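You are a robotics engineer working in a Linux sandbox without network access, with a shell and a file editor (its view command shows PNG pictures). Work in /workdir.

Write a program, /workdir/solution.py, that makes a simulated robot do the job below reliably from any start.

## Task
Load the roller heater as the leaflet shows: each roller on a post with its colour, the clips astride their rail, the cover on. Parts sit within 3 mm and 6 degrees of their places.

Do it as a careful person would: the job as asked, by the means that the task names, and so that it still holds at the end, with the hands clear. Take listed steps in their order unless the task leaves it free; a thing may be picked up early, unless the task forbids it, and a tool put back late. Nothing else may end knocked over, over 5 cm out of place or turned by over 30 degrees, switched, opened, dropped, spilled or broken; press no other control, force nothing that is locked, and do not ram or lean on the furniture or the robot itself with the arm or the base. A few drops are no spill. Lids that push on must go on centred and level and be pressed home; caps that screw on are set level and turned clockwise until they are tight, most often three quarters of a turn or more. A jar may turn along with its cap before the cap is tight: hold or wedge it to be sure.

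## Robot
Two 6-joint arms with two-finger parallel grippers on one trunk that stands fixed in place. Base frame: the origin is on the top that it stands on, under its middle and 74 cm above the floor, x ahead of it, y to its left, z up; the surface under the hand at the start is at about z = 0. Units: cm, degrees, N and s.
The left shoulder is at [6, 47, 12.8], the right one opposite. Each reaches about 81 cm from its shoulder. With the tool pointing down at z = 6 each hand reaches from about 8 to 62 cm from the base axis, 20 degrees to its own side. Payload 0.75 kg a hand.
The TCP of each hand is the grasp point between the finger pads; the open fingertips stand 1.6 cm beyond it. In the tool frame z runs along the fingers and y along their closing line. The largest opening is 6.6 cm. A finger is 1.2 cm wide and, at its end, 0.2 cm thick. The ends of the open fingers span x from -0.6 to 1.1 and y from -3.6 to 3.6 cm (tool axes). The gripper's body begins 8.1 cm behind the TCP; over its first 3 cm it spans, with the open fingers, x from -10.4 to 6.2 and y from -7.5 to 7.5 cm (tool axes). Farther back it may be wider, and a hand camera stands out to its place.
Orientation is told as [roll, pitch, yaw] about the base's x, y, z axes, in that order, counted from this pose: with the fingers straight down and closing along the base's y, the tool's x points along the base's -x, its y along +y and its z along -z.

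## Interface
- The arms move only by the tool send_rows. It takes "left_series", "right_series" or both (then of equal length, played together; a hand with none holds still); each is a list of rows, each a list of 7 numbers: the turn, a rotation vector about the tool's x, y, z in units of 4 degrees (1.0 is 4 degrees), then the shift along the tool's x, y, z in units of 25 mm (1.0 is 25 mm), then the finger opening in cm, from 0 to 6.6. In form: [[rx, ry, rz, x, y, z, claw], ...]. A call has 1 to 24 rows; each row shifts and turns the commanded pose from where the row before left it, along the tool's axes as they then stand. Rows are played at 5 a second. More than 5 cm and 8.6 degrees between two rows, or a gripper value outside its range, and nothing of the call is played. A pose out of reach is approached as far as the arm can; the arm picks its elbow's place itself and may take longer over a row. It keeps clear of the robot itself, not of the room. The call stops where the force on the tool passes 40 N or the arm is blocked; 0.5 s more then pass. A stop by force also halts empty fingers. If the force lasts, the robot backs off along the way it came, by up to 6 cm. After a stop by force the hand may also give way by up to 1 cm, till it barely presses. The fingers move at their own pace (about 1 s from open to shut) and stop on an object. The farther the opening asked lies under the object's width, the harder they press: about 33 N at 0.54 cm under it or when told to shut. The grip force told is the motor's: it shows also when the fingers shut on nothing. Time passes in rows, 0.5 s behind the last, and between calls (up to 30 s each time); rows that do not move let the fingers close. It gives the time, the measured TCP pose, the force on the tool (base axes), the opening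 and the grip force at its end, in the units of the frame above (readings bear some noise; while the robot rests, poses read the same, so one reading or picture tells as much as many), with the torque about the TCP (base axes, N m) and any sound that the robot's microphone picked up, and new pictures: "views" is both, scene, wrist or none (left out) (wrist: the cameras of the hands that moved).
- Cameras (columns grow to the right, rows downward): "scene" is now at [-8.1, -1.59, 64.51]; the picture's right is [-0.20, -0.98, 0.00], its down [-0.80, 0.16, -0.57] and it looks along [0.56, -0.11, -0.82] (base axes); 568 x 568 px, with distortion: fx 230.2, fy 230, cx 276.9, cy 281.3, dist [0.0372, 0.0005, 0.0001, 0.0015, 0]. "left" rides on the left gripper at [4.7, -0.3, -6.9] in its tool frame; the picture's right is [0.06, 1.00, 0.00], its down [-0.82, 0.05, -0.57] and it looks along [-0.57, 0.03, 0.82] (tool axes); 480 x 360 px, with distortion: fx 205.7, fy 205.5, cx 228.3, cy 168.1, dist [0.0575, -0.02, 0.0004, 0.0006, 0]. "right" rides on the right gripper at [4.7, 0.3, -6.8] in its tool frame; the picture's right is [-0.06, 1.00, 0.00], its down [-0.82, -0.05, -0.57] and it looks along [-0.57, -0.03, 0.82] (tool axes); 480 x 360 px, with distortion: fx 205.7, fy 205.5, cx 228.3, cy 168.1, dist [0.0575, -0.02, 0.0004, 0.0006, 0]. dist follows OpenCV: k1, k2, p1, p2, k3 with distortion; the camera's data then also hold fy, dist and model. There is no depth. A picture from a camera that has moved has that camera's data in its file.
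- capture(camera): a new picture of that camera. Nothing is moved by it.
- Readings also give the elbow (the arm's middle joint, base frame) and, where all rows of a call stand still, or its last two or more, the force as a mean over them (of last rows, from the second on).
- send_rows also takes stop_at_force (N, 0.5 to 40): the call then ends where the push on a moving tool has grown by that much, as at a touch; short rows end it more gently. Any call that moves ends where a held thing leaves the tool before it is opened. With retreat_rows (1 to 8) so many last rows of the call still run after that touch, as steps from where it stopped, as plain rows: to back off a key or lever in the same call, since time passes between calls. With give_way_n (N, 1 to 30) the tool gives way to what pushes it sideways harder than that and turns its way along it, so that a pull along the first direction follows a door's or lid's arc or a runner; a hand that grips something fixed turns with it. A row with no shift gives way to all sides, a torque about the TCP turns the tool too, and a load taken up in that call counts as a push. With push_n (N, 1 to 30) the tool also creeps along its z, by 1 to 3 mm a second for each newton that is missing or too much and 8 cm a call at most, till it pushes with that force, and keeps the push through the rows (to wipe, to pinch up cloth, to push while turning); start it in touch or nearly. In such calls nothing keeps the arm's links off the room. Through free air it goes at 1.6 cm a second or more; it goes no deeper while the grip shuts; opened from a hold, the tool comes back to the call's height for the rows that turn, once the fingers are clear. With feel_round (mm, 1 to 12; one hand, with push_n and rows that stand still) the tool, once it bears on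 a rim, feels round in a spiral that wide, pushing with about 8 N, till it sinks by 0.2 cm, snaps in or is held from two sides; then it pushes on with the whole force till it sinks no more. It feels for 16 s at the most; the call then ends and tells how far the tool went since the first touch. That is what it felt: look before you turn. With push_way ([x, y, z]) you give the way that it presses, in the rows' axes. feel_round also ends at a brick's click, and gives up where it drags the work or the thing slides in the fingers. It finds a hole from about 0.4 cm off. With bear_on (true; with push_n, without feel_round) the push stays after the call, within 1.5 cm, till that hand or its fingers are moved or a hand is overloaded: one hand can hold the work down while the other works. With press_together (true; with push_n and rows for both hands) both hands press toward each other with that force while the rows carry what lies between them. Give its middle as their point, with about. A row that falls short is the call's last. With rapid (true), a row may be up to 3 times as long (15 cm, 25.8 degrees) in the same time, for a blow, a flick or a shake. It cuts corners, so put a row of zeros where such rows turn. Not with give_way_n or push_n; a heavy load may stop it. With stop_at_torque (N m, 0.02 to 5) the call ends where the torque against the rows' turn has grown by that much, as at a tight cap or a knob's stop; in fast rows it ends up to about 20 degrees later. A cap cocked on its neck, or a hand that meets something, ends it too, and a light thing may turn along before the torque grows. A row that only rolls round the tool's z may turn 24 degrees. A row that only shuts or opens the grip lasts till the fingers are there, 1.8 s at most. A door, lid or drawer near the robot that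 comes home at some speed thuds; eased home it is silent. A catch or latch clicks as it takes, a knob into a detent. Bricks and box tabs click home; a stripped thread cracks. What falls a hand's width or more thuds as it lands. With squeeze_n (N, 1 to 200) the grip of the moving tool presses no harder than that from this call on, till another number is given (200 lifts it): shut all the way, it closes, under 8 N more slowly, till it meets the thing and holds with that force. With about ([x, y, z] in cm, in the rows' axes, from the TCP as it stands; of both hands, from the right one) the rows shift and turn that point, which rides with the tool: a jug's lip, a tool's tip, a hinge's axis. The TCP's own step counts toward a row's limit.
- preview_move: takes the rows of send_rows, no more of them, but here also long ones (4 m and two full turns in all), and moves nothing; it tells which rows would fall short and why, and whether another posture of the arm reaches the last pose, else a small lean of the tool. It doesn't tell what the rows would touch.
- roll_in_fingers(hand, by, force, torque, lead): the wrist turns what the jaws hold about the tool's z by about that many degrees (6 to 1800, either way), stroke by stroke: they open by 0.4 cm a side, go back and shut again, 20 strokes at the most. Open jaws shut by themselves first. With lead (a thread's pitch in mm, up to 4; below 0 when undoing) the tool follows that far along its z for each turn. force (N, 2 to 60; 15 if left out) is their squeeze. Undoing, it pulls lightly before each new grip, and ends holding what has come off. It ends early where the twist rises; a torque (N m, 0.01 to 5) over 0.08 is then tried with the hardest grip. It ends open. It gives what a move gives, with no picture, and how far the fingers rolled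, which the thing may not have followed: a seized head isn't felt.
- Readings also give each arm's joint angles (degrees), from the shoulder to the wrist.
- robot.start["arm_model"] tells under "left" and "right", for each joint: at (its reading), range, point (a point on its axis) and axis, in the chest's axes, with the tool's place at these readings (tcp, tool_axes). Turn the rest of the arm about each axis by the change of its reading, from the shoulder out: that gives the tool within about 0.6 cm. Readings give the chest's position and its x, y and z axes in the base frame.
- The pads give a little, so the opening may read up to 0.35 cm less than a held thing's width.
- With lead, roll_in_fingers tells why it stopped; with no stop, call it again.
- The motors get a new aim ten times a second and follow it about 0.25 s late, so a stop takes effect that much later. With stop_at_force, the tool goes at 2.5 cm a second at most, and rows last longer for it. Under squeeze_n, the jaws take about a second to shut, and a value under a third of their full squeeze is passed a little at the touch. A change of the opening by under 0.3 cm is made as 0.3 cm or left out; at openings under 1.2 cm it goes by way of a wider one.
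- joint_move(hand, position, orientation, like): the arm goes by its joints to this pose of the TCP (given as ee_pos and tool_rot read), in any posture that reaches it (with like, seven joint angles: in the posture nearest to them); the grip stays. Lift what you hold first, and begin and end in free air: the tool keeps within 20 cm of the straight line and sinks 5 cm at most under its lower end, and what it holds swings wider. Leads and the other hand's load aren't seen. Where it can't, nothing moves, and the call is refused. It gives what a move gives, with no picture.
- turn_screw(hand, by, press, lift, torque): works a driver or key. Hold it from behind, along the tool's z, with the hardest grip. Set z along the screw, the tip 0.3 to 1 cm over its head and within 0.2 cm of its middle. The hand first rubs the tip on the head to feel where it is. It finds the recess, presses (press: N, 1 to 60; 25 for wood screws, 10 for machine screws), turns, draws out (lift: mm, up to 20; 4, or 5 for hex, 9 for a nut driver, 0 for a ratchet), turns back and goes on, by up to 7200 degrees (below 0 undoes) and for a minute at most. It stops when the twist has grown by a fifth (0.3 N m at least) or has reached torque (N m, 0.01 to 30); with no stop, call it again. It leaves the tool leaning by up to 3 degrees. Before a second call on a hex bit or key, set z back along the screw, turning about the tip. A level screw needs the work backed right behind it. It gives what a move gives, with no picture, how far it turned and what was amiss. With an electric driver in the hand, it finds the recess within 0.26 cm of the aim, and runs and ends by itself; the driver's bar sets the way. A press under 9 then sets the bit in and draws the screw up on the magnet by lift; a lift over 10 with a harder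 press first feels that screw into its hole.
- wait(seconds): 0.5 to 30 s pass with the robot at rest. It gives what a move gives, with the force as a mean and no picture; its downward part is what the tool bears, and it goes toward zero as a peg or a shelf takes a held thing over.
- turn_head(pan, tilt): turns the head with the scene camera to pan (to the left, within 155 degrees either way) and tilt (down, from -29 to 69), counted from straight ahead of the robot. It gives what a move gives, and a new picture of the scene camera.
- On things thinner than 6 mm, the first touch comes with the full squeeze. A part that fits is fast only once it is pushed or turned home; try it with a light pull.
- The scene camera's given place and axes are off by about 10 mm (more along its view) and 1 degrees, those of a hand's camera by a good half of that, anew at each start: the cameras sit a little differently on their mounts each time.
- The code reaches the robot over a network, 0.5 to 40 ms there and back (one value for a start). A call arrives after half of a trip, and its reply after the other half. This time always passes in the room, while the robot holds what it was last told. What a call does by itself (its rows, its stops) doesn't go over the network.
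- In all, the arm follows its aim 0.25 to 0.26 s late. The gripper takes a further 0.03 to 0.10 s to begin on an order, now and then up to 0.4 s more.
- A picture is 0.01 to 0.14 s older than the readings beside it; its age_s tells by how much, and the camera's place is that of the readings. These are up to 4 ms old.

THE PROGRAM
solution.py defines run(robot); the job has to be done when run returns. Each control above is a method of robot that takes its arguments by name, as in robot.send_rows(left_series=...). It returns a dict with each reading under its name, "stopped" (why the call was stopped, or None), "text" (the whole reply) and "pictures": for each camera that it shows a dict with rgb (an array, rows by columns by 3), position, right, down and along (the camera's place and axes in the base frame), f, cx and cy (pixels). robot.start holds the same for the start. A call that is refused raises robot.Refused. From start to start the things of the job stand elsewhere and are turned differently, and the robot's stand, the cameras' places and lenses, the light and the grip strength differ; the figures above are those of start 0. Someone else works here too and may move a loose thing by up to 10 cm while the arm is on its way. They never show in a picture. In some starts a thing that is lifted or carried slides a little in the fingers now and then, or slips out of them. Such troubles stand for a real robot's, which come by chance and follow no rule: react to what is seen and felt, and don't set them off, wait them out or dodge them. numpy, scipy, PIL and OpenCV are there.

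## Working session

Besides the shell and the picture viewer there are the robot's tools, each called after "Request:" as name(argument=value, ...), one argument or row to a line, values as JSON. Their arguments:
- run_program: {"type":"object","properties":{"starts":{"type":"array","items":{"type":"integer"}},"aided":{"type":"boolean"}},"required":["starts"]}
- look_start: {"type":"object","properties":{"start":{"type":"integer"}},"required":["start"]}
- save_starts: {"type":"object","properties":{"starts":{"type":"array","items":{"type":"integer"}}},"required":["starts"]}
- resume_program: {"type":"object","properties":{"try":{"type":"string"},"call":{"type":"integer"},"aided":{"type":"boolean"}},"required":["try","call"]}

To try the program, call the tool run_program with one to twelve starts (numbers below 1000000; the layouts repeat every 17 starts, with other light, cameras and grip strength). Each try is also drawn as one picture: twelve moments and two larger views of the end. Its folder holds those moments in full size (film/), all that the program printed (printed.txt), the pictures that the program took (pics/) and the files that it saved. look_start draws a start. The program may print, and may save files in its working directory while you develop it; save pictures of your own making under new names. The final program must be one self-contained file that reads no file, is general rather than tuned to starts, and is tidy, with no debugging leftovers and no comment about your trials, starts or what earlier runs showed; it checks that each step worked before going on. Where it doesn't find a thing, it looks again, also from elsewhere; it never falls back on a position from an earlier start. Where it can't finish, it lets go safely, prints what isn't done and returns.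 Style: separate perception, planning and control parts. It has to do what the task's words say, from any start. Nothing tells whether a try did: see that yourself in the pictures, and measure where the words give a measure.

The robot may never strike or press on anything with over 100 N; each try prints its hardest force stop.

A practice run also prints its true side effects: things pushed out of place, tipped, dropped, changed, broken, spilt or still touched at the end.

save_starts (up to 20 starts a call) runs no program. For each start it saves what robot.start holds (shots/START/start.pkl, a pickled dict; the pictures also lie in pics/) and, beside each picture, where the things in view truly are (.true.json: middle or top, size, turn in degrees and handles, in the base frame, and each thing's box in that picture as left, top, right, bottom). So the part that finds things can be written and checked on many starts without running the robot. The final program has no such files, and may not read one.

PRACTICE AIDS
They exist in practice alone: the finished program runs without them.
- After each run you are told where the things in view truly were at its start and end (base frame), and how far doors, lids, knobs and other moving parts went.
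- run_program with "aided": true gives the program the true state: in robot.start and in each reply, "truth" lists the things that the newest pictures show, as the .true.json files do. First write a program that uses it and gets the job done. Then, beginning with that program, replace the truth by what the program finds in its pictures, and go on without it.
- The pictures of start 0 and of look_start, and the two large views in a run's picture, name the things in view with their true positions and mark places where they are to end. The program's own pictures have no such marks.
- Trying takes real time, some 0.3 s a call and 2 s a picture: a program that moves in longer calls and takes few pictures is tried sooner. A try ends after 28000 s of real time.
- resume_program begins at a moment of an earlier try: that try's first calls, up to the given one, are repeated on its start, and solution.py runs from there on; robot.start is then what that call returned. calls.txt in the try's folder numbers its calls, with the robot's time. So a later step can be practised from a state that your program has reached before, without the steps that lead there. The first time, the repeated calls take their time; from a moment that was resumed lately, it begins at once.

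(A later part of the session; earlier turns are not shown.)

```bash
cd /workdir && cat src/00* src/10_geometry.py src/20_shape.py src/30_things.py 2>/dev/null
```

```text
"""Load a hot-roller heater: rollers on their posts, clips on the rail, cover on.

The file has four parts:
  geometry    poses, the arm's kinematics and the shapes of the things
  perception  finding things in pictures and fitting their edges; calibration
  planning    choosing a hand, a grasp and, where no hand reaches both ends, a stopover
  control     moving the arms, picking, seating, checking, and the job itself
Lengths are in cm and angles in degrees. A pose is a 4 x 4 matrix.
"""
import copy
import functools
import itertools
from collections import Counter, namedtuple

import cv2
import numpy as np
from scipy.optimize import least_squares
from scipy.spatial.transform import Rotation

# =============================================================================
# Geometry
# =============================================================================

X, Y, Z = np.eye(3)
HANDS = ("left", "right")
SIDE = {"left": 1, "right": -1}
TOOL_DOWN = np.diag([-1.0, 1.0, -1.0])


def unit(v):
    return v / np.maximum(np.linalg.norm(v, axis=-1, keepdims=True), 1e-9)


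def wrap(angle, period=360):
    return (angle + period / 2) % period - period / 2


def turn(axis, angle):
    """The rotation about axis 0, 1 or 2."""
    c, s = np.cos(np.radians(angle)), np.sin(np.radians(angle))
    i, j = (axis + 1) % 3, (axis + 2) % 3
    R = np.eye(3)
    R[i, i], R[i, j], R[j, i], R[j, j] = c, -s, s, c
    return R


def pose(R=np.eye(3), p=(0, 0, 0)):
    T = np.eye(4)
    T[:3, :3], T[:3, 3] = R, p
    return T


def upright(x, y, z=0.0, yaw=0.0):
    return pose(turn(2, yaw), (x, y, z))


def inverse(T):
    return pose(T[:3, :3].T, -T[:3, :3].T @ T[:3, 3])


def apply(T, points):
    return np.asarray(points, float) @ T[:3, :3].T + T[:3, 3]


def shifted(T, by):
    """One pose, or a stack of them, moved without turning."""
    return T + pose(p=by) - np.eye(4)


def turned_about(T, R, pivot):
    return pose(R, pivot - R @ pivot) @ T


def yaw_of(T):
    return np.degrees(np.arctan2(T[1, 0], T[0, 0]))


def tilt_of(T):
    return np.degrees(np.arccos(np.clip(T[2, 2], -1, 1)))


def on_table(T):
    return upright(*T[:2, 3], 0, yaw_of(T))


def apart(A, B):
    """The distance between two poses, seen from above."""
    return np.linalg.norm(A[:2, 3] - B[:2, 3])


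def from_twist(x):
    """A pose from a rotation vector (radians) and a shift."""
    return pose(Rotation.from_rotvec(x[:3]).as_matrix(), x[3:])


def to_twist(T):
    return np.r_[Rotation.from_matrix(T[:3, :3]).as_rotvec(), T[:3, 3]]


def differ(A, B, distance, angle):
    change = to_twist(inverse(A) @ B)
    return np.linalg.norm(change[3:]) > distance or np.linalg.norm(change[:3]) > np.radians(angle)


def adjoint(T):
    """Carries a small twist from the frame T into the frame that T is given in."""
    R = T[:3, :3]
    return np.block([[R, np.zeros((3, 3))], [np.cross(T[:3, 3], R.T).T, R]])


def spread(turns, shifts):
    """The covariance of a twist with these deviations about and along the axes."""
    return np.diag(np.r_[np.radians(turns) * np.ones(3), np.multiply(shifts, np.ones(3))] ** 2)


# ---- The arm ----------------------------------------------------------------

UPPER_ARM, FOREARM, WRIST_TO_TCP = np.array([6.0, 0.0, 30.0]), 30.0, 19.97
FLANGE = turn(1, 90)


def shoulder(hand):
    return np.array([6.0, 47.0 * SIDE[hand], 12.8])


def forward_kinematics(hand, q):
    upper = turn(2, q[0]) @ turn(1, q[1])
    fore = upper @ turn(1, q[2] - 90)
    R = fore @ turn(0, q[3]) @ turn(1, q[4]) @ turn(0, q[5]) @ FLANGE
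    return pose(R, shoulder(hand) + upper @ UPPER_ARM + fore[:, 0] * FOREARM + R[:, 2] * WRIST_TO_TCP)


def inverse_kinematics(hand, T):
    """The joint angles for one tool pose or for a stack of them; out of reach the arm is straight."""
    wrist = T[..., :3, 3] - T[..., :3, 2] * WRIST_TO_TCP - shoulder(hand)
    x, y, z = np.moveaxis(wrist, -1, 0)
    upper, crook = np.linalg.norm(UPPER_ARM), np.arctan2(UPPER_ARM[0], UPPER_ARM[2])
    bend = np.arccos(np.clip((x * x + y * y + z * z - upper ** 2 - FOREARM ** 2) / (2 * upper * FOREARM), -1, 1))
    rise = np.arctan2(z, np.hypot(x, y)) + np.arctan2(FOREARM * np.sin(bend), upper + FOREARM * np.cos(bend))
    a1, dip = np.arctan2(y, x), bend - rise
    ahead = np.stack([np.cos(a1) * np.cos(dip), np.sin(a1) * np.cos(dip), -np.sin(dip)], -1)
    across = np.stack([-np.sin(a1), np.cos(a1), 0 * a1], -1)
    M = np.stack([ahead, across, np.cross(ahead, across)], -2) @ T[..., :3, :3] @ FLANGE.T
    return np.degrees(np.stack([a1, np.pi / 2 - crook - rise, bend + crook,
                                np.arctan2(M[..., 1, 0], -M[..., 2, 0]),
                                np.arccos(np.clip(M[..., 0, 0], -1, 1)),
                                np.arctan2(M[..., 0, 1], M[..., 0, 2])], -1))


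def tool_pose(position, yaw=0.0, pitch=0.0):
    """Fingers down, turned by yaw, then pitched so that they point away from the camera's side."""
    return pose(turn(2, yaw) @ turn(1, -pitch) @ TOOL_DOWN, position)


def read_tool_pose(reply, hand):
    R = Rotation.from_euler("xyz", reply[hand + "_tool_rot"], degrees=True).as_matrix()
    return pose(R @ TOOL_DOWN, reply[hand + "_ee_pos"])


def read_camera_pose(picture):
    u, _, vt = np.linalg.svd(np.array([picture["right"], picture["down"], picture["along"]]).T)
    return pose(u @ vt, picture["position"])


# ---- Shapes -----------------------------------------------------------------

STUFFS = ("nothing", "purple", "pink", "green", "yellow", "maroon", "dark", "white", "metal", "clear")
NOTHING, PURPLE, PINK, GREEN, YELLOW, MAROON, DARK, WHITE, METAL, CLEAR = range(len(STUFFS))
ANYTHING = tuple(range(len(STUFFS)))


class Shape:
    """Solids, which may hide each other, and points on their edges, to be matched to a picture.

    An edge point shows on the outline if the outline's normal lies between its two face
    normals. Rounding is the radius that the edge is rounded with; slack is how far it may
    lie off its place, for edges of loose parts.
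    """

    def __init__(self):
        self.boxes, self.cylinders, self.edges = [], [], []

    def edge(self, points, along, face_a, face_b, stuff, rounding=0.0, beyond=ANYTHING, side=0, slack=0.0):
        n = len(points)
        vectors = [np.broadcast_to(np.asarray(v, float), (n, 3)) for v in (points, along, face_a, face_b)]
        allowed = np.isin(ANYTHING, beyond) & (np.array(ANYTHING) != stuff)
        self.edges.append((*vectors, np.full(n, stuff), np.full(n, rounding), np.tile(allowed, (n, 1)),
                           np.full(n, side), np.full(n, slack)))

    def line(self, a, b, count, *faces_and_stuff, **more):
        a, b = np.array(a, float), np.array(b, float)
        self.edge(a + (np.arange(count)[:, None] + 0.5) / count * (b - a), unit(b - a), *faces_and_stuff, **more)

    def circle(self, centre, radius, count, face, stuff, **more):
        angle = np.arange(count) * 2 * np.pi / count
        out = np.stack([np.cos(angle), np.sin(angle), 0 * angle], 1)
        self.edge(centre + out * radius, np.cross(Z, out), out, face, stuff, **more)

    def flanks(self, x, y, z0, z1, radius, count, stuff, **more):
        for side in (-1, 1):
            self.line((x, y, z0), (x, y, z1), count, 0 * Z, 0 * Z, stuff, rounding=radius, side=side, **more)

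    def cylinder(self, x, y, z0, z1, radius, stuff):
        self.cylinders.append((x, y, z0, z1, radius, stuff))

    def box(self, centre, half, stuff, spacing=None, rounding=0.0, R=np.eye(3), **more):
        centre, half = np.array(centre, float), np.array(half, float)
        self.boxes.append((centre, half, R, stuff))
        for i, sign_a, sign_b in itertools.product(range(3), (-1, 1), (-1, 1)) if spacing else ():
            j, k = (i + 1) % 3, (i + 2) % 3
            a, b = sign_a * R[:, j], sign_b * R[:, k]
            round_by = 0.0 if min(a[2], b[2]) < -0.99 else rounding
            middle = centre + a * (half[j] - round_by) + b * (half[k] - round_by)
            reach = R[:, i] * (half[i] - rounding)
            self.line(middle - reach, middle + reach, int(np.ceil(2 * half[i] / spacing)), a, b, stuff,
                      rounding=round_by, **more)

    def finish(self):
        (self.points, self.along, self.face_a, self.face_b, self.stuff, self.rounding, self.allowed,
         self.side, self.slack) = (np.concatenate(column) for column in zip(*self.edges))
        self.edges_only = not self.boxes and not self.cylinders
        self.boxes = [np.array(column) for column in zip(*self.boxes)]
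        self.cylinders = np.array(self.cylinders).reshape(-1, 6).T
        opaque = self.points[self.stuff != CLEAR]
        self.middle = (opaque.min(0) + opaque.max(0)) / 2
        self.radius = 1.15 * np.linalg.norm(opaque - self.middle, axis=1).max()
        return self

    def outline(self, eye):
        """The edge points as seen from eye, their outward normals, and which may be on the outline."""
        normal = unit(np.cross(self.along, self.points - eye))
        outward = np.sign((normal * (self.face_a + self.face_b)).sum(1))
        normal *= np.where(self.side, self.side, outward)[:, None]
        shows = ((normal * self.face_a).sum(1) > -0.02) & ((normal * self.face_b).sum(1) > -0.02)
        return self.points + normal * self.rounding[:, None], normal, shows

    def cast(self, eye, through):
        """How far each ray from eye through a point goes, and the stuff that it meets."""
        rays = unit(through - eye)
        enter, leave = [np.full((len(rays), 1), 1e6)], [np.full((len(rays), 1), 2e6)]
        stuffs = [[NOTHING]]
        with np.errstate(all="ignore"):
            if self.boxes:
                centre, half, R, stuff = self.boxes
                origin = np.einsum("bi,bij->bj", eye - centre, R)
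                slope = 1 / (rays @ R.transpose(1, 0, 2).reshape(3, -1)).reshape(len(rays), -1, 3)
                middle, span = -origin * slope, half * np.abs(slope)
                enter.append((middle - span).max(2))
                leave.append((middle + span).min(2))
                stuffs.append(stuff)
            x, y, z0, z1, radius, stuff = self.cylinders
            origin = np.stack([eye[0] - x, eye[1] - y])
            a, b = (rays[:, :2] ** 2).sum(1, keepdims=True), rays[:, :2] @ origin
            root = np.sqrt(b * b - a * ((origin ** 2).sum(0) - radius ** 2))
            low, high = (z0 - eye[2]) / rays[:, 2:], (z1 - eye[2]) / rays[:, 2:]
            enter.append(np.maximum((-b - root) / a, np.minimum(low, high)))
            leave.append(np.minimum((-b + root) / a, np.maximum(low, high)))
            stuffs.append(stuff.astype(int))
            enter, leave = np.hstack(enter), np.hstack(leave)
            enter = np.where((enter < leave) & (enter > 0), enter, np.inf)
        return enter.min(1), np.concatenate(stuffs)[enter.argmin(1)]


# ---- The things of the job --------------------------------------------------
# Each has its origin in the middle of its foot. The heater's x points to the clip rail,
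# a clip's x runs across its rail, and the cover's x runs along its handle.

RIM_TOP, DECK_TOP, RAIL_TOP, POST_TOP = 4.3, 5.0, 7.2, 9.6
RAIL_X, ROLLER_HEIGHT, COVER_TOP = 10.4, 6.2, 8.2
POST_RADIUS = {PURPLE: 1.0, PINK: 0.72, GREEN: 0.47}


def roller_shape(colour, radius):
    shape, low, high, top = Shape(), 0.53, ROLLER_HEIGHT - 0.55, ROLLER_HEIGHT
    shape.cylinder(0, 0, 0, low, 0.97 * radius, WHITE)
    shape.cylinder(0, 0, low, high, 0.98 * radius, colour)
    shape.cylinder(0, 0, high, top, radius, WHITE)
    shape.cylinder(0, 0, top, top + 0.01, 0.484 * radius, colour)
    shape.circle(top * Z, 0.484 * radius, 32, 0 * Z, colour)
    shape.circle(top * Z, radius, 28, Z, WHITE, beyond=[NOTHING])
    shape.circle(high * Z, radius, 40, 0 * Z, WHITE, beyond=[colour])
    shape.circle(low * Z, 0.98 * radius, 40, 0 * Z, colour)
    shape.flanks(0, 0, low + 0.2, high - 0.3, 0.98 * radius, 16, colour)
    return shape.finish()


def clip_shape():
    shape = Shape()

    def slab(a, b, half_thick, half_long, y=0.0):
        a, b = np.array([a[0], y, a[1]]), np.array([b[0], y, b[1]])
        along = unit(b - a)
        shape.box((a + b) / 2, (np.linalg.norm(b - a) / 2 + 0.12, half_long, half_thick), YELLOW, spacing=0.24,
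                  R=np.c_[along, Y, np.cross(along, Y)])

    slab((-0.49, 2.53), (0.49, 2.53), 0.16, 1.2)
    for s in (-1, 1):
        slab((s * 0.49, 2.53), (s * 1.06, 1.71), 0.16, 1.2)
        slab((s * 1.06, 1.71), (s * 1.06, 0.89), 0.16, 1.2)
        slab((s * 0.45, 2.63), (s * 0.8, 3.72), 0.125, 0.79)
        for y in np.linspace(-0.99, 0.99, 4):
            slab((s * 1.06, 0.89), (s * 0.57, 0.19), 0.16, 0.21, y)
    return shape.finish()


def cover_shape():
    shape = Shape()
    shape.box((0, 0, COVER_TOP + 1.0), (3.52, 0.78, 1.0), MAROON, spacing=0.21, rounding=0.21)
    half, wall, top = np.array([13.22, 7.2, 0]), 0.14, 8.07 * Z
    for out in (X, Y, -X, -Y):
        along = np.cross(Z, out)
        middle, reach = out * half, along * (half - 0.5)
        shape.box(middle + (top - wall * out) / 2, np.abs(along * half + (top + wall * out) / 2), CLEAR)
        for offset, faces in ((top, (out, Z)), (0, (out, -Z)), (-wall * out, (-out, -Z))):
            shape.line(middle + offset - reach, middle + offset + reach, int(np.abs(reach).sum() / 0.25), *faces, CLEAR)
    return shape.finish()


Grasp = namedtuple("Grasp", "tool pinch width makeshift")
ALL_ROUND = range(-175, 180, 10)


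def grasps(width, depth, height, yaw=0, pitches=(0, 8, 16, 24)):
    """Tool poses in a part's frame that pinch it at that height, that far from the TCP along the fingers.

    Grasps from all round are makeshift: they serve only to put the part down somewhere else.
    """
    pinch, tools = np.array([0.28, 0, depth]), [tool_pose((0, 0, 0), yaw, pitch) for pitch in pitches]
    return [Grasp(shifted(tool, height * Z - apply(tool, pinch)), pinch, width, pitches is ALL_ROUND) for tool in tools]


class Kind:
    """A sort of part.

    blocks      its bulk, as (half x, half y, radius, top) of rounded prisms
    entry       the height over its seat at which it meets its post, rail or deck
    rests       the ways that it can lie on the table, other than upright
    resistance  the force that it may take to get past the entry
    lean        the tilt on its seat beyond which it is set right
    easy        the hand's tilt at its seat that costs 1 in a plan
    shows_at    about the height of its coloured middle, however it has fallen
    turns       the turns about its axis that leave it as it is
    """

    def __init__(self, name, stuff, shape, blocks, grasps, entry, rests=(), resistance=7, lean=3.5, easy=35):
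        self.name, self.stuff, self.shape, self.blocks = name, stuff, shape, np.array(blocks, float)
        self.grasps, self.entry, self.resistance, self.lean, self.easy = grasps, entry, resistance, lean, easy
        self.round, self.shows_at = not self.blocks[:, :2].any(), 1.3 if rests else shape.middle[2]
        self.turns = np.array([upright(0, 0, 0, angle) for angle in range(0, 360, 10 if self.round else 180)])
        lying = [pose(R, -R @ shape.middle) for R in rests]
        self.rests = [shifted(T, -self.span(T)[0] * Z) for T in lying]

    def corners(self, place):
        """Points that mark out the part's bulk."""
        ring = np.array([turn(2, angle)[:, 0] for angle in range(0, 360, 30)])
        bulk = [np.sign(ring.round(3)) * [half_x, half_y, 0] + radius * ring + z * Z
                for (half_x, half_y, radius, top), low in zip(self.blocks, (0, self.blocks[0, 3])) for z in (low, top)]
        return apply(place, np.concatenate(bulk))

    def span(self, place):
        """The heights of the part's lowest and highest points."""
        heights = self.corners(place)[:, 2]
        return heights.min(), heights.max()


def roller_kind(name, colour, radius):
    width, height = 2 * radius - 0.17, ROLLER_HEIGHT - 2.1
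    return Kind(name, colour, roller_shape(colour, radius), [(0, 0, radius, ROLLER_HEIGHT)],
                grasps(width, 1.7, height) + grasps(width, 1.15, height, 0, ALL_ROUND), POST_TOP - DECK_TOP,
                rests=[turn(1, 90)])


ROLLERS = LARGE, MEDIUM, SMALL = (roller_kind("large purple roller", PURPLE, 1.85),
                                  roller_kind("medium pink roller", PINK, 1.415),
                                  roller_kind("small green roller", GREEN, 1.125))
CLIP = Kind("clip", YELLOW, clip_shape(), [(1.22, 1.2, 0, 2.4), (0.95, 0.8, 0, 3.85)],
            grasps(1.65, 0.42, 3.8, 90) + grasps(2.3, 1.2, 2.25, 0, ALL_ROUND) + grasps(2.3, 1.4, 1.45, 90, ALL_ROUND),
            RAIL_TOP - DECK_TOP, rests=[turn(0, 90), turn(1, 98)], resistance=26, easy=18)
COVER = Kind("cover", MAROON, cover_shape(), [(13.3, 7.3, 0, COVER_TOP), (3.5, 0.8, 0, COVER_TOP + 2)],
             grasps(1.45, 1.1, COVER_TOP + 1.1), DECK_TOP - RIM_TOP, lean=1.2)
KINDS = (*ROLLERS, CLIP, COVER)  # in the leaflet's order

# What goes where, in the heater's frame.
SLOTS = ([(LARGE, upright(-10.2 + 5.0 * k, 3.5, DECK_TOP)) for k in range(4)]
         + [(MEDIUM, upright(-10.6 + 3.8 * k, -3.8, DECK_TOP)) for k in range(3)]
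         + [(SMALL, upright(0.5 + 3.1 * k, -3.8, DECK_TOP)) for k in range(3)]
         + [(CLIP, upright(RAIL_X, -4.5 + 3.0 * k, DECK_TOP)) for k in range(4)]
         + [(COVER, upright(0, 0, RIM_TOP))])


@functools.lru_cache(maxsize=4)
def heater_shape(loaded=frozenset()):
    shape = Shape()
    shape.box((0, 0, RIM_TOP / 2), (13.5, 7.5, RIM_TOP / 2), WHITE)
    shape.box((0, 0, (RIM_TOP + DECK_TOP) / 2), (12.9, 6.9, (DECK_TOP - RIM_TOP) / 2), DARK, spacing=0.45,
              rounding=0.26, beyond=[NOTHING, WHITE])
    shape.box((RAIL_X, 0, (DECK_TOP + RAIL_TOP) / 2), (0.26, 6.1, (RAIL_TOP - DECK_TOP) / 2 - 0.02), WHITE,
              spacing=0.45, rounding=0.05, beyond=[DARK])
    for k in range(-2, 3):
        shape.box((RAIL_X, 3.02 * k, DECK_TOP + 0.4), (0.79, 0.145, 0.4), WHITE, spacing=0.2, rounding=0.05,
                  beyond=[DARK])
    for slot, (kind, seat) in enumerate(SLOTS):
        x, y, z = seat[:3, 3]
        if kind.round and slot in loaded:
            for _, _, low, high, radius, stuff in kind.shape.cylinders.T:
                shape.cylinder(x, y, z + low, z + high, radius + 0.1 * (low < ROLLER_HEIGHT), stuff)
            shape.circle((x, y, z + ROLLER_HEIGHT), radius, 12, 0 * Z, kind.stuff, slack=0.2)
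        elif kind.round:
            ring, post = kind.blocks[0, 2] + 0.16, POST_RADIUS[kind.stuff]
            shape.cylinder(x, y, z, z + 0.02, ring, kind.stuff)
            shape.cylinder(x, y, z, POST_TOP, post + 0.03, METAL)
            shape.circle(seat[:3, 3] + 0.02 * Z, ring, 28, 0 * Z, kind.stuff, beyond=[DARK])
            shape.flanks(x, y, z + 2.5, POST_TOP - 0.7, post, 4, METAL, beyond=[DARK])
        elif kind is CLIP and slot in loaded:
            for half_x, half_y, _, top in kind.blocks:
                shape.box((x, y, z + top / 2), (half_x + 0.1, half_y + 0.1, top / 2), YELLOW)
    return shape.finish()


# ---- The hand ---------------------------------------------------------------

TIP_NEAR, TIP_FAR = np.array([0.81, 0.03, 1.78]), np.array([-0.18, 0.0, 1.69])
OUTER_EDGE, INNER_EDGE = np.array([0.188, 0.483, -1.0]), np.array([-0.369, 0.103, -1.0])


def on_finger(points, side, opening):
    return (np.asarray(points) + opening / 2 * Y) * [1, side, 1]


def finger_shape(opening):
    """The edges of both fingers that the hand's camera sees."""
    shape = Shape()
    for side in (-1, 1):
        near, far, outer, inner = on_finger([TIP_NEAR, TIP_FAR, TIP_NEAR + 3 * OUTER_EDGE,
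                                             TIP_FAR + 3.7 * INNER_EDGE], side, opening)
        shape.line(near, outer, 20, X + Z, X + Z, DARK)
        shape.line(near, far, 7, -side * Y, -side * Y, DARK)
        shape.line(far, inner, 24, -side * Y - X, -side * Y - X, DARK)
    return shape.finish()


def finger_outline(side, opening):
    """A polygon round all that one finger may hide from the hand's camera."""
    knee, root = TIP_NEAR + 3.9 * OUTER_EDGE, TIP_FAR + 10.5 * INNER_EDGE
    return on_finger([root, TIP_FAR, TIP_NEAR, knee, knee + [0.3, 14, 0], root + 14 * Y], side, opening)


@functools.lru_cache(maxsize=None)
def hand_points(opening):
    """Points on the fingers, and a little outside the rest of the hand, for clearance checks."""
    points = []
    for back, side in itertools.product((0, 0.6, 1.2, 1.8, 2.4, 3, 3.6, 4.4, 5.2, 6, 7.5), (-1, 1)):
        xs = np.linspace(max(TIP_FAR[0] - 0.4 * back, -2.6), min(TIP_NEAR[0] + 0.05 * back * (back + 1), 2.7), 3)
        ys = (back * INNER_EDGE[1], min(0.12 + 0.44 * back, 2.7))
        points += [on_finger((x, y, 1.75 - back), side, opening) for x in xs for y in ys]
    points += itertools.product((-2.6, 2.6), np.linspace(-7.8, 7.8, 7), [-6.7])  # the fingers' rail
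    points += [(x, y, z) for x, z in ((4.0, -7.0), (5.6, -6.3), (6.8, -7.6)) for y in (-1.2, 1.2)]  # the camera
    points += [(x, y, z) for x, z in ((-6, -10), (-10.9, -8.7), (-12.5, -11.2)) for y in (-2.6, 0, 2.6)]  # a bracket
    points += itertools.product((-4, 4), (-3.5, 3.5), (-12, -17, -22))  # the wrist
    return np.array(points)
```

```bash
cd /workdir && cat src/60_table.py src/70_plan.py
```

```text
# ---- What is known of the table ---------------------------------------------

CELLS = np.stack(np.meshgrid(np.arange(0, 60, 0.5), np.arange(-60, 60, 0.5), [0.0]), -1)[:, :, 0]
AMONG_POSTS = 7.0  # about the height at which a part lies that has fallen on the heater

# Obstacles are rounded upright prisms: x, y, yaw, half x, half y, radius, top.
ROBOT = [(0, 0, 0, 0, 0, 5.3, 5.0), (-2, 0, 0, 0, 0, 3.5, 70.0),
         *((*shoulder(hand)[:2], 0, 0, 0, radius, top) for hand in HANDS for radius, top in ((10.5, 1.5), (7, 18)))]


def prisms_of(blocks, place):
    return [(*place[:2, 3], yaw_of(place), half_x, half_y, radius, place[2, 3] + top)
            for half_x, half_y, radius, top in blocks]


def bulk_of(kind, place):
    if tilt_of(place) < 1:
        return prisms_of(kind.blocks, place)
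    corners = kind.corners(place)
    middle, size, yaw = cv2.minAreaRect(corners[:, :2].astype(np.float32))
    return [(*middle, yaw, size[0] / 2, size[1] / 2, 0, corners[:, 2].max())]


def clearance(points, prisms):
    """How far each point lies outside the nearest prism."""
    gap = np.full(points.shape[:-1], 20.0)
    for x, y, yaw, half_x, half_y, radius, top in prisms:
        out = np.abs((points[..., :2] - (x, y)) @ turn(2, yaw)[:2, :2]) - (half_x, half_y)
        aside = np.hypot(*np.moveaxis(np.maximum(out, 0), -1, 0)) + np.minimum(out.max(-1), 0) - radius
        gap = np.minimum(gap, np.maximum(aside, points[..., 2] - top))
    return gap


class Part:
    """A loose part. One that is seen nearly upright is taken to stand."""

    def __init__(self, kind, place, doubt=0.0):
        self.kind, self.grasps = kind, kind.grasps
        self.seen_at(place, doubt)

    def seen_at(self, place, doubt=0.0):
        self.middle, self.doubt = apply(place, self.kind.shape.middle), doubt
        if tilt_of(place) < self.kind.lean + 2:
            place = upright(*(self.middle - self.kind.shape.middle[2] * Z), yaw_of(place))
        self.place = place


class Hold:
    """A part in a hand, and the pose that it came from. Its place and foot are in the tool's frame."""

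    def __init__(self, kind, hand, grasp, origin):
        self.kind, self.hand, self.origin = kind, hand, origin
        self.held_by(grasp)

    def held_by(self, grasp):
        self.grasp, self.grasps, self.place = grasp, [grasp], inverse(grasp.tool)
        self.foot = self.place[:3, 3]


class Table:
    """The heater, its loaded slots, the parts that are loose or in a hand, and where the table is bare.

    lost      the kind of the part that went missing last, and the point at which to look for it
    mishaps   the tool poses at which picking or placing has gone wrong
    """

    def __init__(self):
        self.heater, self.loaded, self.loose, self.hold = None, frozenset(), [], None
        self.lost, self.mishaps, self.bare = None, [], np.zeros(CELLS.shape[:2], bool)

    def seat(self, slot):
        return self.heater @ SLOTS[slot][1]

    def open_slots(self):
        """The empty slots of the leaflet's first unfinished step."""
        empty = [slot for slot in range(len(SLOTS)) if slot not in self.loaded]
        return [slot for slot in empty if SLOTS[slot][0] is SLOTS[empty[0]][0]]

    def needed(self):
        return Counter(kind for slot, (kind, _) in enumerate(SLOTS) if slot not in self.loaded)

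    def missing(self):
        """The kinds of which fewer parts are known than are still needed."""
        return list(self.needed() - Counter(part.kind for part in self.loose))

    def on_heater(self, point):
        return (np.abs(apply(inverse(self.heater), point)[:2]) < (13.5, 7.5)).all()

    def strays(self):
        return [part for part in self.loose if self.on_heater(part.middle)]

    def candidates(self):
        """The parts that may go next: the one in the hand, any that lie on the heater, else all of the step."""
        parts = [part for part in self.loose if part.kind is SLOTS[self.open_slots()[0]][0]]
        return [self.hold] if self.hold else [part for part in parts if part in self.strays()] or parts

    def note(self, part):
        """Enter a part, unless a better sighting has one there."""
        same = [other for other in self.loose if np.linalg.norm(other.middle - part.middle) < 2.0]
        if all(other.doubt >= part.doubt for other in same):
            self.loose = [other for other in self.loose if other not in same] + [part]

    def lose(self, kind, place, radius=0.0):
        """A part is gone from that place, and others within the radius may have been knocked."""
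        point = apply(place, kind.shape.middle)
        point[2] = (AMONG_POSTS if self.on_heater(point) else FOOT) + kind.shows_at
        self.loose, self.lost = [part for part in self.loose if apart(part.place, place) > radius], (kind, point)

    def things(self, parts=()):
        """The heater and these parts, each as (shape, pose)."""
        return [(heater_shape(self.loaded), self.heater), *((part.kind.shape, part.place) for part in parts)]

    def prisms(self, without=(), also_loaded=()):
        prisms = [*ROBOT, *prisms_of([(13.5, 7.5, 0, DECK_TOP)], self.heater),
                  *prisms_of([(0.3, 6.1, 0, RAIL_TOP)], self.heater @ upright(RAIL_X, 0))]
        for slot, (kind, _) in enumerate(SLOTS):
            if slot in self.loaded or slot in also_loaded:
                prisms += bulk_of(kind, self.seat(slot))
            elif kind.round:
                prisms += prisms_of([(0, 0, POST_RADIUS[kind.stuff], POST_TOP - DECK_TOP)], self.seat(slot))
        for part in self.loose:
            if part not in without:
                prisms += bulk_of(part.kind, part.place)
        return prisms

    def is_bare(self, points):
        cells = ((points[..., :2] - CELLS[0, 0, :2]) / 0.5).round().astype(int)
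        column, line = np.moveaxis(np.clip(cells, 0, np.array(CELLS.shape[1::-1]) - 1), -1, 0)
        return self.bare[line, column]


# =============================================================================
# Planning
# =============================================================================

CARRY = 13.5  # the height of a carried part's lowest point
FULLY_OPEN, PICK_MARGIN, RELEASE_MARGIN = 6.6, 1.8, 0.7
RELAY_COST = 5.0
LOWEST_JOINTS, HIGHEST_JOINTS = np.array([-130, -90, 27, -95, 20, -160]), np.array([130, 62, 158, 95, 119, 160])
WIDE_AIMS = ((30, 20), (30, 42), (45, 26))
FURTHER_AIMS = ((16, 8), (44, 4), (46, 46), (18, 30), (30, 56), (54, 14))

# A part goes to a slot, with its place in the heater's frame, or to a place on the table, with no slot.
Move = namedtuple("Move", "cost hand part grasp pick_turn slot place")


def reaches(q):
    return ((q > LOWEST_JOINTS) & (q < HIGHEST_JOINTS)).all(-1)


def within_reach(model, tool, pivot):
    """The tool's pose, leant toward the shoulder about the pivot as far as the arm needs it."""
    axis = unit(np.cross(Z, shoulder(model.hand) - pivot))
    for angle in np.arange(0, 20, 0.5):
        leant = turned_about(tool, Rotation.from_rotvec(np.radians(angle) * axis).as_matrix(), pivot)
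        if model.joints(leant)[2] > LOWEST_JOINTS[2]:
            break
    return leant


def swing(model, start, end):
    """Poses on an arc round the shoulder, turning as the joints do on their straight way."""
    first, last, centre = model.joints(start), model.joints(end), shoulder(model.hand)
    a, b = (np.array([np.hypot(x, y), np.arctan2(y, x), z]) for x, y, z in (T[:3, 3] - centre for T in (start, end)))

    def pose_at(t):
        radius, bearing, z = a + t * (b - a)
        return pose(model.tool(first + t * (last - first))[:3, :3],
                    centre + [radius * np.cos(bearing), radius * np.sin(bearing), z])

    step = 20 * max((to_twist(inverse(pose_at(t)) @ pose_at(t + 0.05)) for t in (0, 0.5, 0.95)), key=np.linalg.norm)
    count = int(max(np.linalg.norm(step[3:]) / 3.0, np.degrees(np.linalg.norm(step[:3])) / 7.0)) + 1
    return [pose_at(k / count) for k in range(1, count)] + [end]


def aloft(kind, place):
    """The pose at which a part is carried over a place."""
    return shifted(place, max(CARRY - kind.span(place)[0], 0) * Z)


def way_up(tool):
    """The way up between the fingers, scaled to rise by 1."""
    way = Z - tool[2, 1] * tool[:3, 1]
    return way / way[2]


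def carried(tools, points):
    """Points of the tool's frame, for a stack of tool poses."""
    return points @ np.swapaxes(tools[..., :3, :3], -1, -2) + tools[..., None, :3, 3]


def outreach(points):
    """How far the hand reaches toward the leaflet, which leans at the back of the table."""
    return (points[..., 0] - 0.5 * points[..., 2]).max(-1) - 46


# ---- Where to look from -----------------------------------------------------

def vantages(model, aims, heights, pitches, ahead):
    """Tool poses that the arm reaches and from which its camera sees one of the aims, with their joint angles."""
    tools = []
    for aim, yaw, pitch, height in itertools.product(aims, range(0, 360, 15), pitches, heights):
        tool = tool_pose((0, 0, height), yaw, pitch)
        eye, ray = apply(tool, model.mount[:3, 3]), tool[:3, :3] @ [-ahead, 0, 1]
        tools.append(shifted(tool, aim - eye - ray * (aim[2] - eye[2]) / ray[2]))
    tools = np.array(tools)
    q, points = model.joints(tools), carried(tools, hand_points(FULLY_OPEN))
    clear = (clearance(points, ROBOT).min(-1) > 3) & (outreach(points) < 0)
    good = reaches(q) & (q[:, 2] > 36) & (np.abs(q[:, 5]) < 110) & clear
    return tools[good], q[good]


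def varied_vantages(model, aims, heights, count):
    """Vantages in postures that differ as much as they can."""
    tools, q = vantages(model, aims, heights, (-8, 4, 16, 28), 0.4)
    if not len(tools):
        return []
    spaced = q * [1, 1, 1, 2, 1, 0.5]
    gaps, chosen = -np.linalg.norm(spaced - spaced.mean(0), axis=1), []
    for _ in range(min(count, len(tools))):
        chosen.append(gaps.argmax())
        gaps = np.linalg.norm(spaced[:, None] - spaced[chosen], axis=2).min(1)
    return [tools[k] for k in chosen[:1] + sorted(chosen[1:], key=lambda k: q[k, 5])]


def heater_vantages(model, heater, count):
    return varied_vantages(model, apply(heater, [(x, 0, DECK_TOP) for x in (-5, 0, 5)]), (17, 23), count)


def stations_round(models, point):
    """A few (hand, tool pose) from which a point is seen from several sides."""
    hand = "left" if point[1] > 0 else "right"
    return [(hand, tool) for tool in varied_vantages(models[hand], [point], [max(17, point[2] + 9)], 4)]


def survey_rounds(models):
    """Lists of (hand, tool pose) that cover the table, first coarsely, then closely."""
    for height, aims in itertools.product((26, 19), (WIDE_AIMS, FURTHER_AIMS)):
        stations = []
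        for hand, (x, y) in itertools.product(HANDS, aims):
            tools, q = vantages(models[hand], [np.array([x, y * SIDE[hand], 3.0])], [height], (0, 10, 20, 30), 0.33)
            strain = (q[:, 5] / 90) ** 2 + ramp(q[:, 2], 60, 30) + (1 + tools[:, 2, 2]) * 10
            stations += [(hand, tools[k]) for k in np.argsort(strain)[:1]]
        yield stations


# ---- What to move, and how --------------------------------------------------

def share_in_sight(model, tools, points):
    """The share of the points that the camera sees beside the fingers, for a stack of tool poses."""
    seen = (points - carried(tools, model.mount[None, :3, 3])) @ tools[..., :3, :3]
    ahead, aside = -seen[..., 0] / seen[..., 2], np.abs(seen[..., 1]) / seen[..., 2]
    return ((ahead > -0.05) & (ahead < 0.4) & (aside < 0.9)).mean(-1)


def posture_costs(model, tools, rises, landmarks):
    """The cost to the arm of these tool poses, and of rising from them, first clear, then to carry."""
    low, clear, carrying = (model.joints(shifted(tools, rise * Z)) for rise in (0, *rises))
    cost = 2 * ramp(carrying[:, 2], 45, 11) ** 2 + 2 * ramp(clear[:, 2], 45, 22) ** 2
    cost += (low[:, 5] / 160) ** 2 + ramp(carrying[:, 4], 112, 120) + 50 * (carrying[:, 4] > 122)
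    for rise in rises if landmarks is not None else ():
        cost += 1.5 * np.exp(-8 * share_in_sight(model, shifted(tools, rise * Z), landmarks))
    return np.where(reaches(low) & reaches(clear), cost, np.inf)


def best_move(part, picks, puts, slot, place):
    total = picks.min(2) + puts.min(2)
    best = hand, grasp = np.unravel_index(total.argmin(), total.shape)
    pick_turn, put_turn = (part.kind.turns[costs[best].argmin()] for costs in (picks, puts))
    return Move(total[best], HANDS[hand], part, part.grasps[grasp], pick_turn, slot, place @ put_turn)


def cheapest(moves):
    return min((move for move in moves if move and np.isfinite(move.cost)), key=lambda move: move.cost, default=None)


class Planner:
    """Chooses the next move. Costs are arrays by hand, grasp and turn, infinite where a thing can't be done."""

    def __init__(self, models, table):
        self.models, self.table, self.slot = models, table, None

    def site_costs(self, kind, grasps, place, prisms, seated=False):
        """The costs of holding a part at a place."""
        tools = place @ kind.turns @ np.array([[grasp.tool] for grasp in grasps])
        tilt, cant = np.degrees(np.arccos(np.clip([-tools[..., 2, 2], np.abs(tools[..., 2, 1])], -1, 1)))
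        makeshift = np.array([[grasp.makeshift] for grasp in grasps])
        usable = (tilt < 60) & (cant > 55) & ~(makeshift & seated)
        cost = (makeshift + (tilt / (kind.easy if seated else 35)) ** 2 + ((90 - cant) / 15) ** 2)[usable]
        tools, bottom = tools[usable], kind.span(place)[0]

        margin = RELEASE_MARGIN if seated else PICK_MARGIN
        points = carried(tools, np.array([hand_points(grasp.width + margin) for grasp in grasps])[usable.nonzero()[0]])
        near = [p for p in prisms if np.hypot(*(p[:2] - place[:2, 3])) < 26 + np.hypot(*p[3:5]) + p[5]]
        gap = np.minimum(clearance(points, near), points[..., 2] + 0.3 - min(bottom, FOOT)).min(-1, initial=20)
        cost += np.where(gap > -0.3, 2 * np.exp(-gap / 0.5), np.inf) + 0.5 * np.maximum(outreach(points) - 1, 0)
        for failed in self.table.mishaps:
            alike = (tools[:, :3, :3] * failed[:3, :3]).sum((1, 2)) > 1 + 2 * np.cos(np.radians(25))
            cost += 2.5 * alike * (np.linalg.norm(tools[:, :3, 3] - failed[:3, 3], axis=1) < 2.5)

        rises = 1 + (kind.entry if seated else 1), max(CARRY - bottom, 2)
        landmarks = apply(self.table.heater, heater_shape(self.table.loaded).points[::3]) if seated else None
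        costs = np.full((len(HANDS), *usable.shape), np.inf)
        costs[:, usable] = [cost + posture_costs(self.models[hand], tools, rises, landmarks) for hand in HANDS]
        return costs

    def pick_costs(self, part):
        if part is self.table.hold:
            return np.array([[[0 if hand == part.hand else np.inf]] for hand in HANDS])
        return self.site_costs(part.kind, part.grasps, part.place, self.table.prisms([part]))

    def seat_costs(self, slot, grasps=None, also_loaded=()):
        kind, prisms = SLOTS[slot][0], self.table.prisms(self.table.strays(), also_loaded)
        return self.site_costs(kind, grasps or kind.grasps, self.table.seat(slot), prisms, seated=True)

    def bare_places(self, part, attitude, hands, count):
        """Poses on the bare table, clear of everything else and handy for these hands."""
        corners = part.kind.corners(attitude)
        ticks = np.array(list(itertools.product(np.linspace(0, 1, 7), repeat=2)))
        outline = np.c_[corners.min(0)[:2] - 0.7 + ticks * (np.ptp(corners, axis=0)[:2] + 1.4), 0 * ticks[:, 0]]
        shifts = CELLS[8:-8:4, 24:96:4].reshape(-1, 3)
        shifts = shifts[self.table.is_bare(outline + shifts[:, None]).mean(1) > 0.97]
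        room = clearance(outline + shifts[:, None], self.table.prisms([part])).min(1)
        stretch = sum((np.linalg.norm((shifts - shoulder(hand))[:, :2], axis=1) - 42) ** 2 for hand in hands)
        order = np.argsort(stretch / 100 - np.minimum(room, 8) / 3)
        return [shifted(attitude, shifts[k]) for k in order[room[order] > 1.0][:count]]

    def stopover(self, part, picks, onward, rests=(np.eye(4),)):
        """The best move to a place on the table from which a further move, with these costs, takes the part on."""
        kind, prisms, moves = part.kind, self.table.prisms([part]), []
        hands = [HANDS[costs.min((1, 2)).argmin()] for costs in (picks, onward)]
        for rest in rests:
            yaws = [0] if kind.round and tilt_of(rest) < 1 else range(0, 180 if tilt_of(rest) < 1 else 360, 45)
            for attitude in turned(rest, yaws):
                for place in self.bare_places(part, attitude, hands, max(24 // len(yaws), 4)):
                    there = self.site_costs(kind, kind.grasps, place, prisms)
                    puts = self.site_costs(kind, part.grasps, place, prisms) if part is self.table.hold else there
                    move = best_move(part, picks, puts, None, place)
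                    moves.append(move._replace(cost=move.cost + RELAY_COST + (there.min(2) + onward.min(2)).min()))
        return cheapest(moves)

    def turn_over(self, part, picks):
        """The best move that lays a part down so that a hand can stand it up from there."""
        tilts = np.array([[180 - tilt_of(grasp.tool)] for grasp in part.kind.grasps])
        onward = np.where(tilts < 56, (tilts / 35) ** 2, np.inf) * np.ones((len(HANDS), 1, 1))
        return self.stopover(part, picks, onward + 0.01 * picks.min((1, 2), keepdims=True).clip(0, 50), part.kind.rests)

    def next_move(self):
        """The next move, or None. The slot that the others would hem in most goes first."""
        table, slots = self.table, self.table.open_slots()
        if not table.hold or self.slot not in slots:
            self.slot = max(slots, key=lambda slot: self.seat_costs(slot, also_loaded=set(slots) - {slot}).min())
        seats = self.seat_costs(self.slot)
        options = sorted(((part, self.pick_costs(part)) for part in table.candidates()), key=lambda o: o[1].min())
        move = cheapest(best_move(part, picks, self.seat_costs(self.slot, part.grasps) if table.hold else seats,
                                  self.slot, SLOTS[self.slot][1]) for part, picks in options)
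        for part, picks in options:
            least = RELAY_COST + picks.min() + seats.min()
            if np.isfinite(least) and (not move or part is options[0][0] and move.cost > least):
                move = cheapest([move, self.stopover(part, picks, seats)]) or self.turn_over(part, picks)
        return move
```

```bash
cd /workdir && cat src/80_arm.py
```

```text
# =============================================================================
# Control
# =============================================================================

FIRM, SQUEEZE = 26.0, 28.0  # the hardest push and the grip, in newtons


class Setback(Exception):
    """A step did not work; the job takes stock before it goes on."""


def waypoints(start, end):
    """Poses from start to end, each within one row's limits of the one before."""
    change = to_twist(inverse(start) @ end)
    count = int(max(np.degrees(np.linalg.norm(change[:3])) / 8.2, np.linalg.norm(change[3:]) / 4.5)) + 1
    return [start @ from_twist(change * (k + 1) / count) for k in range(count)]


def row(start, end, opening):
    step = to_twist(inverse(start) @ end)
    return np.r_[np.degrees(step[:3]) / 4, step[3:] / 2.5, opening].tolist()


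class Arm:
    """Brings one hand to true poses, learning on the way by how much each joint trails its command.

    The bias corrects the sag and the friction that are expected, and is learnt in free air. What
    the joints trail beyond it in contact is strain. The part of the strain that pushes straight
    down builds up; the rest fades, so that the hand follows a guide.
    """

    GAIN = np.array([0.7, 0.9, 0.7, 0.7, 0.7, 0.7])
    COMPLIANCE = 1 / np.array([80, 250, 250, 45, 45, 10])

    def __init__(self, robot, hand):
        self.robot, self.hand, self.opening = robot, hand, FULLY_OPEN
        reading = read_tool_pose(robot.start, hand)
        self.model = HandModel(hand, inverse(reading) @ read_camera_pose(robot.start["pictures"][hand]))
        self.read(robot.start)
        self.goal, self.heading, self.bias, self.strain = self.tool, np.zeros(6), np.zeros((2, 6)), np.zeros(6)
        self.command = forward_kinematics(hand, self.q + self.trail())
        self.drags, self.loads = [5.0], [0.0]

    @property
    def tool(self):
        return self.model.tool(self.q)

    @property
    def load(self):
        """What bears the hand up, beyond the friction that the readings show on the way down."""
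        return self.force[2] - np.median(self.drags[-9:])

    def read(self, reply):
        self.q = inverse_kinematics(self.hand, read_tool_pose(reply, self.hand))
        self.width, self.force = reply[self.hand + "_gripper_width"], np.array(reply[self.hand + "_wrist_force"])

    def trail(self):
        """By how much the joints trail through weight and friction."""
        reach = np.linalg.norm(self.goal[:2, 3] - shoulder(self.hand)[:2])
        sag, friction = self.bias + [[0, 0.3 - 0.033 * reach, -0.55, 0, -0.2, 0],
                                     [0.12, 0.42 + 0.014 * reach, 0.5, 0.1, 0.24, 0.15]]
        return sag + self.heading * friction

    def learn(self, lag):
        self.bias = self.bias + lag / 2 * [np.ones(6), self.heading]

    def play(self, commands, **options):
        """Send commanded poses as rows."""
        path = [self.command]
        for command in commands:
            path += waypoints(path[-1], command)
        for first in range(0, len(path) - 1, 24):
            piece = path[first:first + 25]
            rows = [row(start, end, self.opening) for start, end in zip(piece, piece[1:])]
            reply = self.robot.send_rows(**{self.hand + "_series": rows}, **options)
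            self.command = piece[-1]
            self.read(reply)
            if reply["stopped"] or "out of reach" in reply["text"]:
                self.resume_from(reply)
        astray = to_twist(inverse(self.command) @ read_tool_pose(reply, self.hand))
        if np.linalg.norm(astray[:3]) > np.radians(12) or np.linalg.norm(astray[3:]) > 7:
            self.resume_from(reply)
        return reply

    def resume_from(self, reply):
        self.command, self.goal = read_tool_pose(reply, self.hand), self.tool
        self.bias, self.strain, self.loads = np.zeros((2, 6)), np.zeros(6), [0.0]
        raise Setback(f"the {self.hand} arm stopped short: {reply['stopped'] or 'out of reach'}")

    def follow(self, goals, point):
        """Move through true poses, leaning about that point of the tool where reach is short. Returns the lag."""
        commands, wanted = [], self.q
        for goal in goals:
            self.goal = within_reach(self.model, goal, apply(goal, point))
            last, wanted = wanted, self.model.joints(self.goal)
            self.heading = np.clip(self.heading + 8 * (wanted - last), -1, 1)
            commands.append(forward_kinematics(self.hand, wanted + self.trail() + self.strain))
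        self.play(commands)
        return self.GAIN * (wanted - self.q)

    def miss(self, goal, point):
        """The shift that would bring that point of the tool to where the goal has it."""
        return apply(goal, point) - apply(self.tool, point)

    def travel(self, goal, point=np.zeros(3)):
        """Swing over to a pose that is clear of everything."""
        self.bias = np.zeros((2, 6))
        poses = swing(self.model, self.goal, within_reach(self.model, goal, apply(goal, point)))
        self.learn(0.5 * self.follow(poses, point))

    def lower(self, goal, point, within=0.15, way_up=Z):
        """Come down on the goal through free air, or until the hand meets something. Returns the height left."""
        for _ in range(16):
            height = -self.miss(goal, point)[2]
            if height < within:
                break
            step = min(height, max(0.7, 0.55 * (height - 0.5)))
            lag = self.follow([shifted(goal, (height - step) * way_up)], point)
            if self.load > 6:
                break
            self.learn(lag)
            if height + self.miss(goal, point)[2] > 0.45:
                self.drags.append(self.force[2])
        return -self.miss(goal, point)[2]

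    def press(self, goal, point, force):
        """Go down toward the goal along a guide, until it takes that force. Returns the height left."""
        lever = np.array([apply(self.model.tool(self.q + step) - self.tool, point)[2] for step in np.eye(6)])
        give = self.COMPLIANCE * lever / (self.COMPLIANCE @ lever ** 2)
        for _ in range(25):
            height = -self.miss(goal, point)[2]
            if height < 0.12 or self.loads[-1] > force or np.linalg.norm(self.force) > 34:
                break
            step = min(height, np.interp(self.loads[-1], (2, 7), (0.7, 0.35)))
            lag = self.follow([shifted(goal, (height - step) * Z)], point)
            push = give * (lever @ self.strain)
            self.strain = push + 0.7 * (self.strain - push) + lag
            self.loads.append(self.load)
        return -self.miss(goal, point)[2]

    def relax(self):
        """Stop pressing, and stay where the hand has got to."""
        self.goal, self.heading, self.strain, self.loads = self.tool, np.zeros(6), np.zeros(6), [0.0]
        self.follow([self.goal], np.zeros(3))

    def rise(self, height, point=np.zeros(3)):
        """Go straight up, gently at first, until that point of the tool is at the height."""
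        start = self.goal
        for _ in range(3):
            low = apply(self.tool, point)[2]
            if low > height - 0.5:
                return
            heights = np.r_[low + 0.1, low + 0.35, np.linspace(low, height, int((height - low) / 1.2) + 2)[1:]]
            self.learn(self.follow([shifted(start, rise * Z) for rise in heights - apply(start, point)[2]], point))

    def set_fingers(self, opening):
        self.opening = min(opening, FULLY_OPEN)
        self.play([self.command] * 2, squeeze_n=SQUEEZE)

    def picture(self):
        return self.play([self.command], views="wrist")["pictures"][self.hand]

    def look(self):
        picture = self.picture()
        return self.model.view(picture, self.q, self.width)
```

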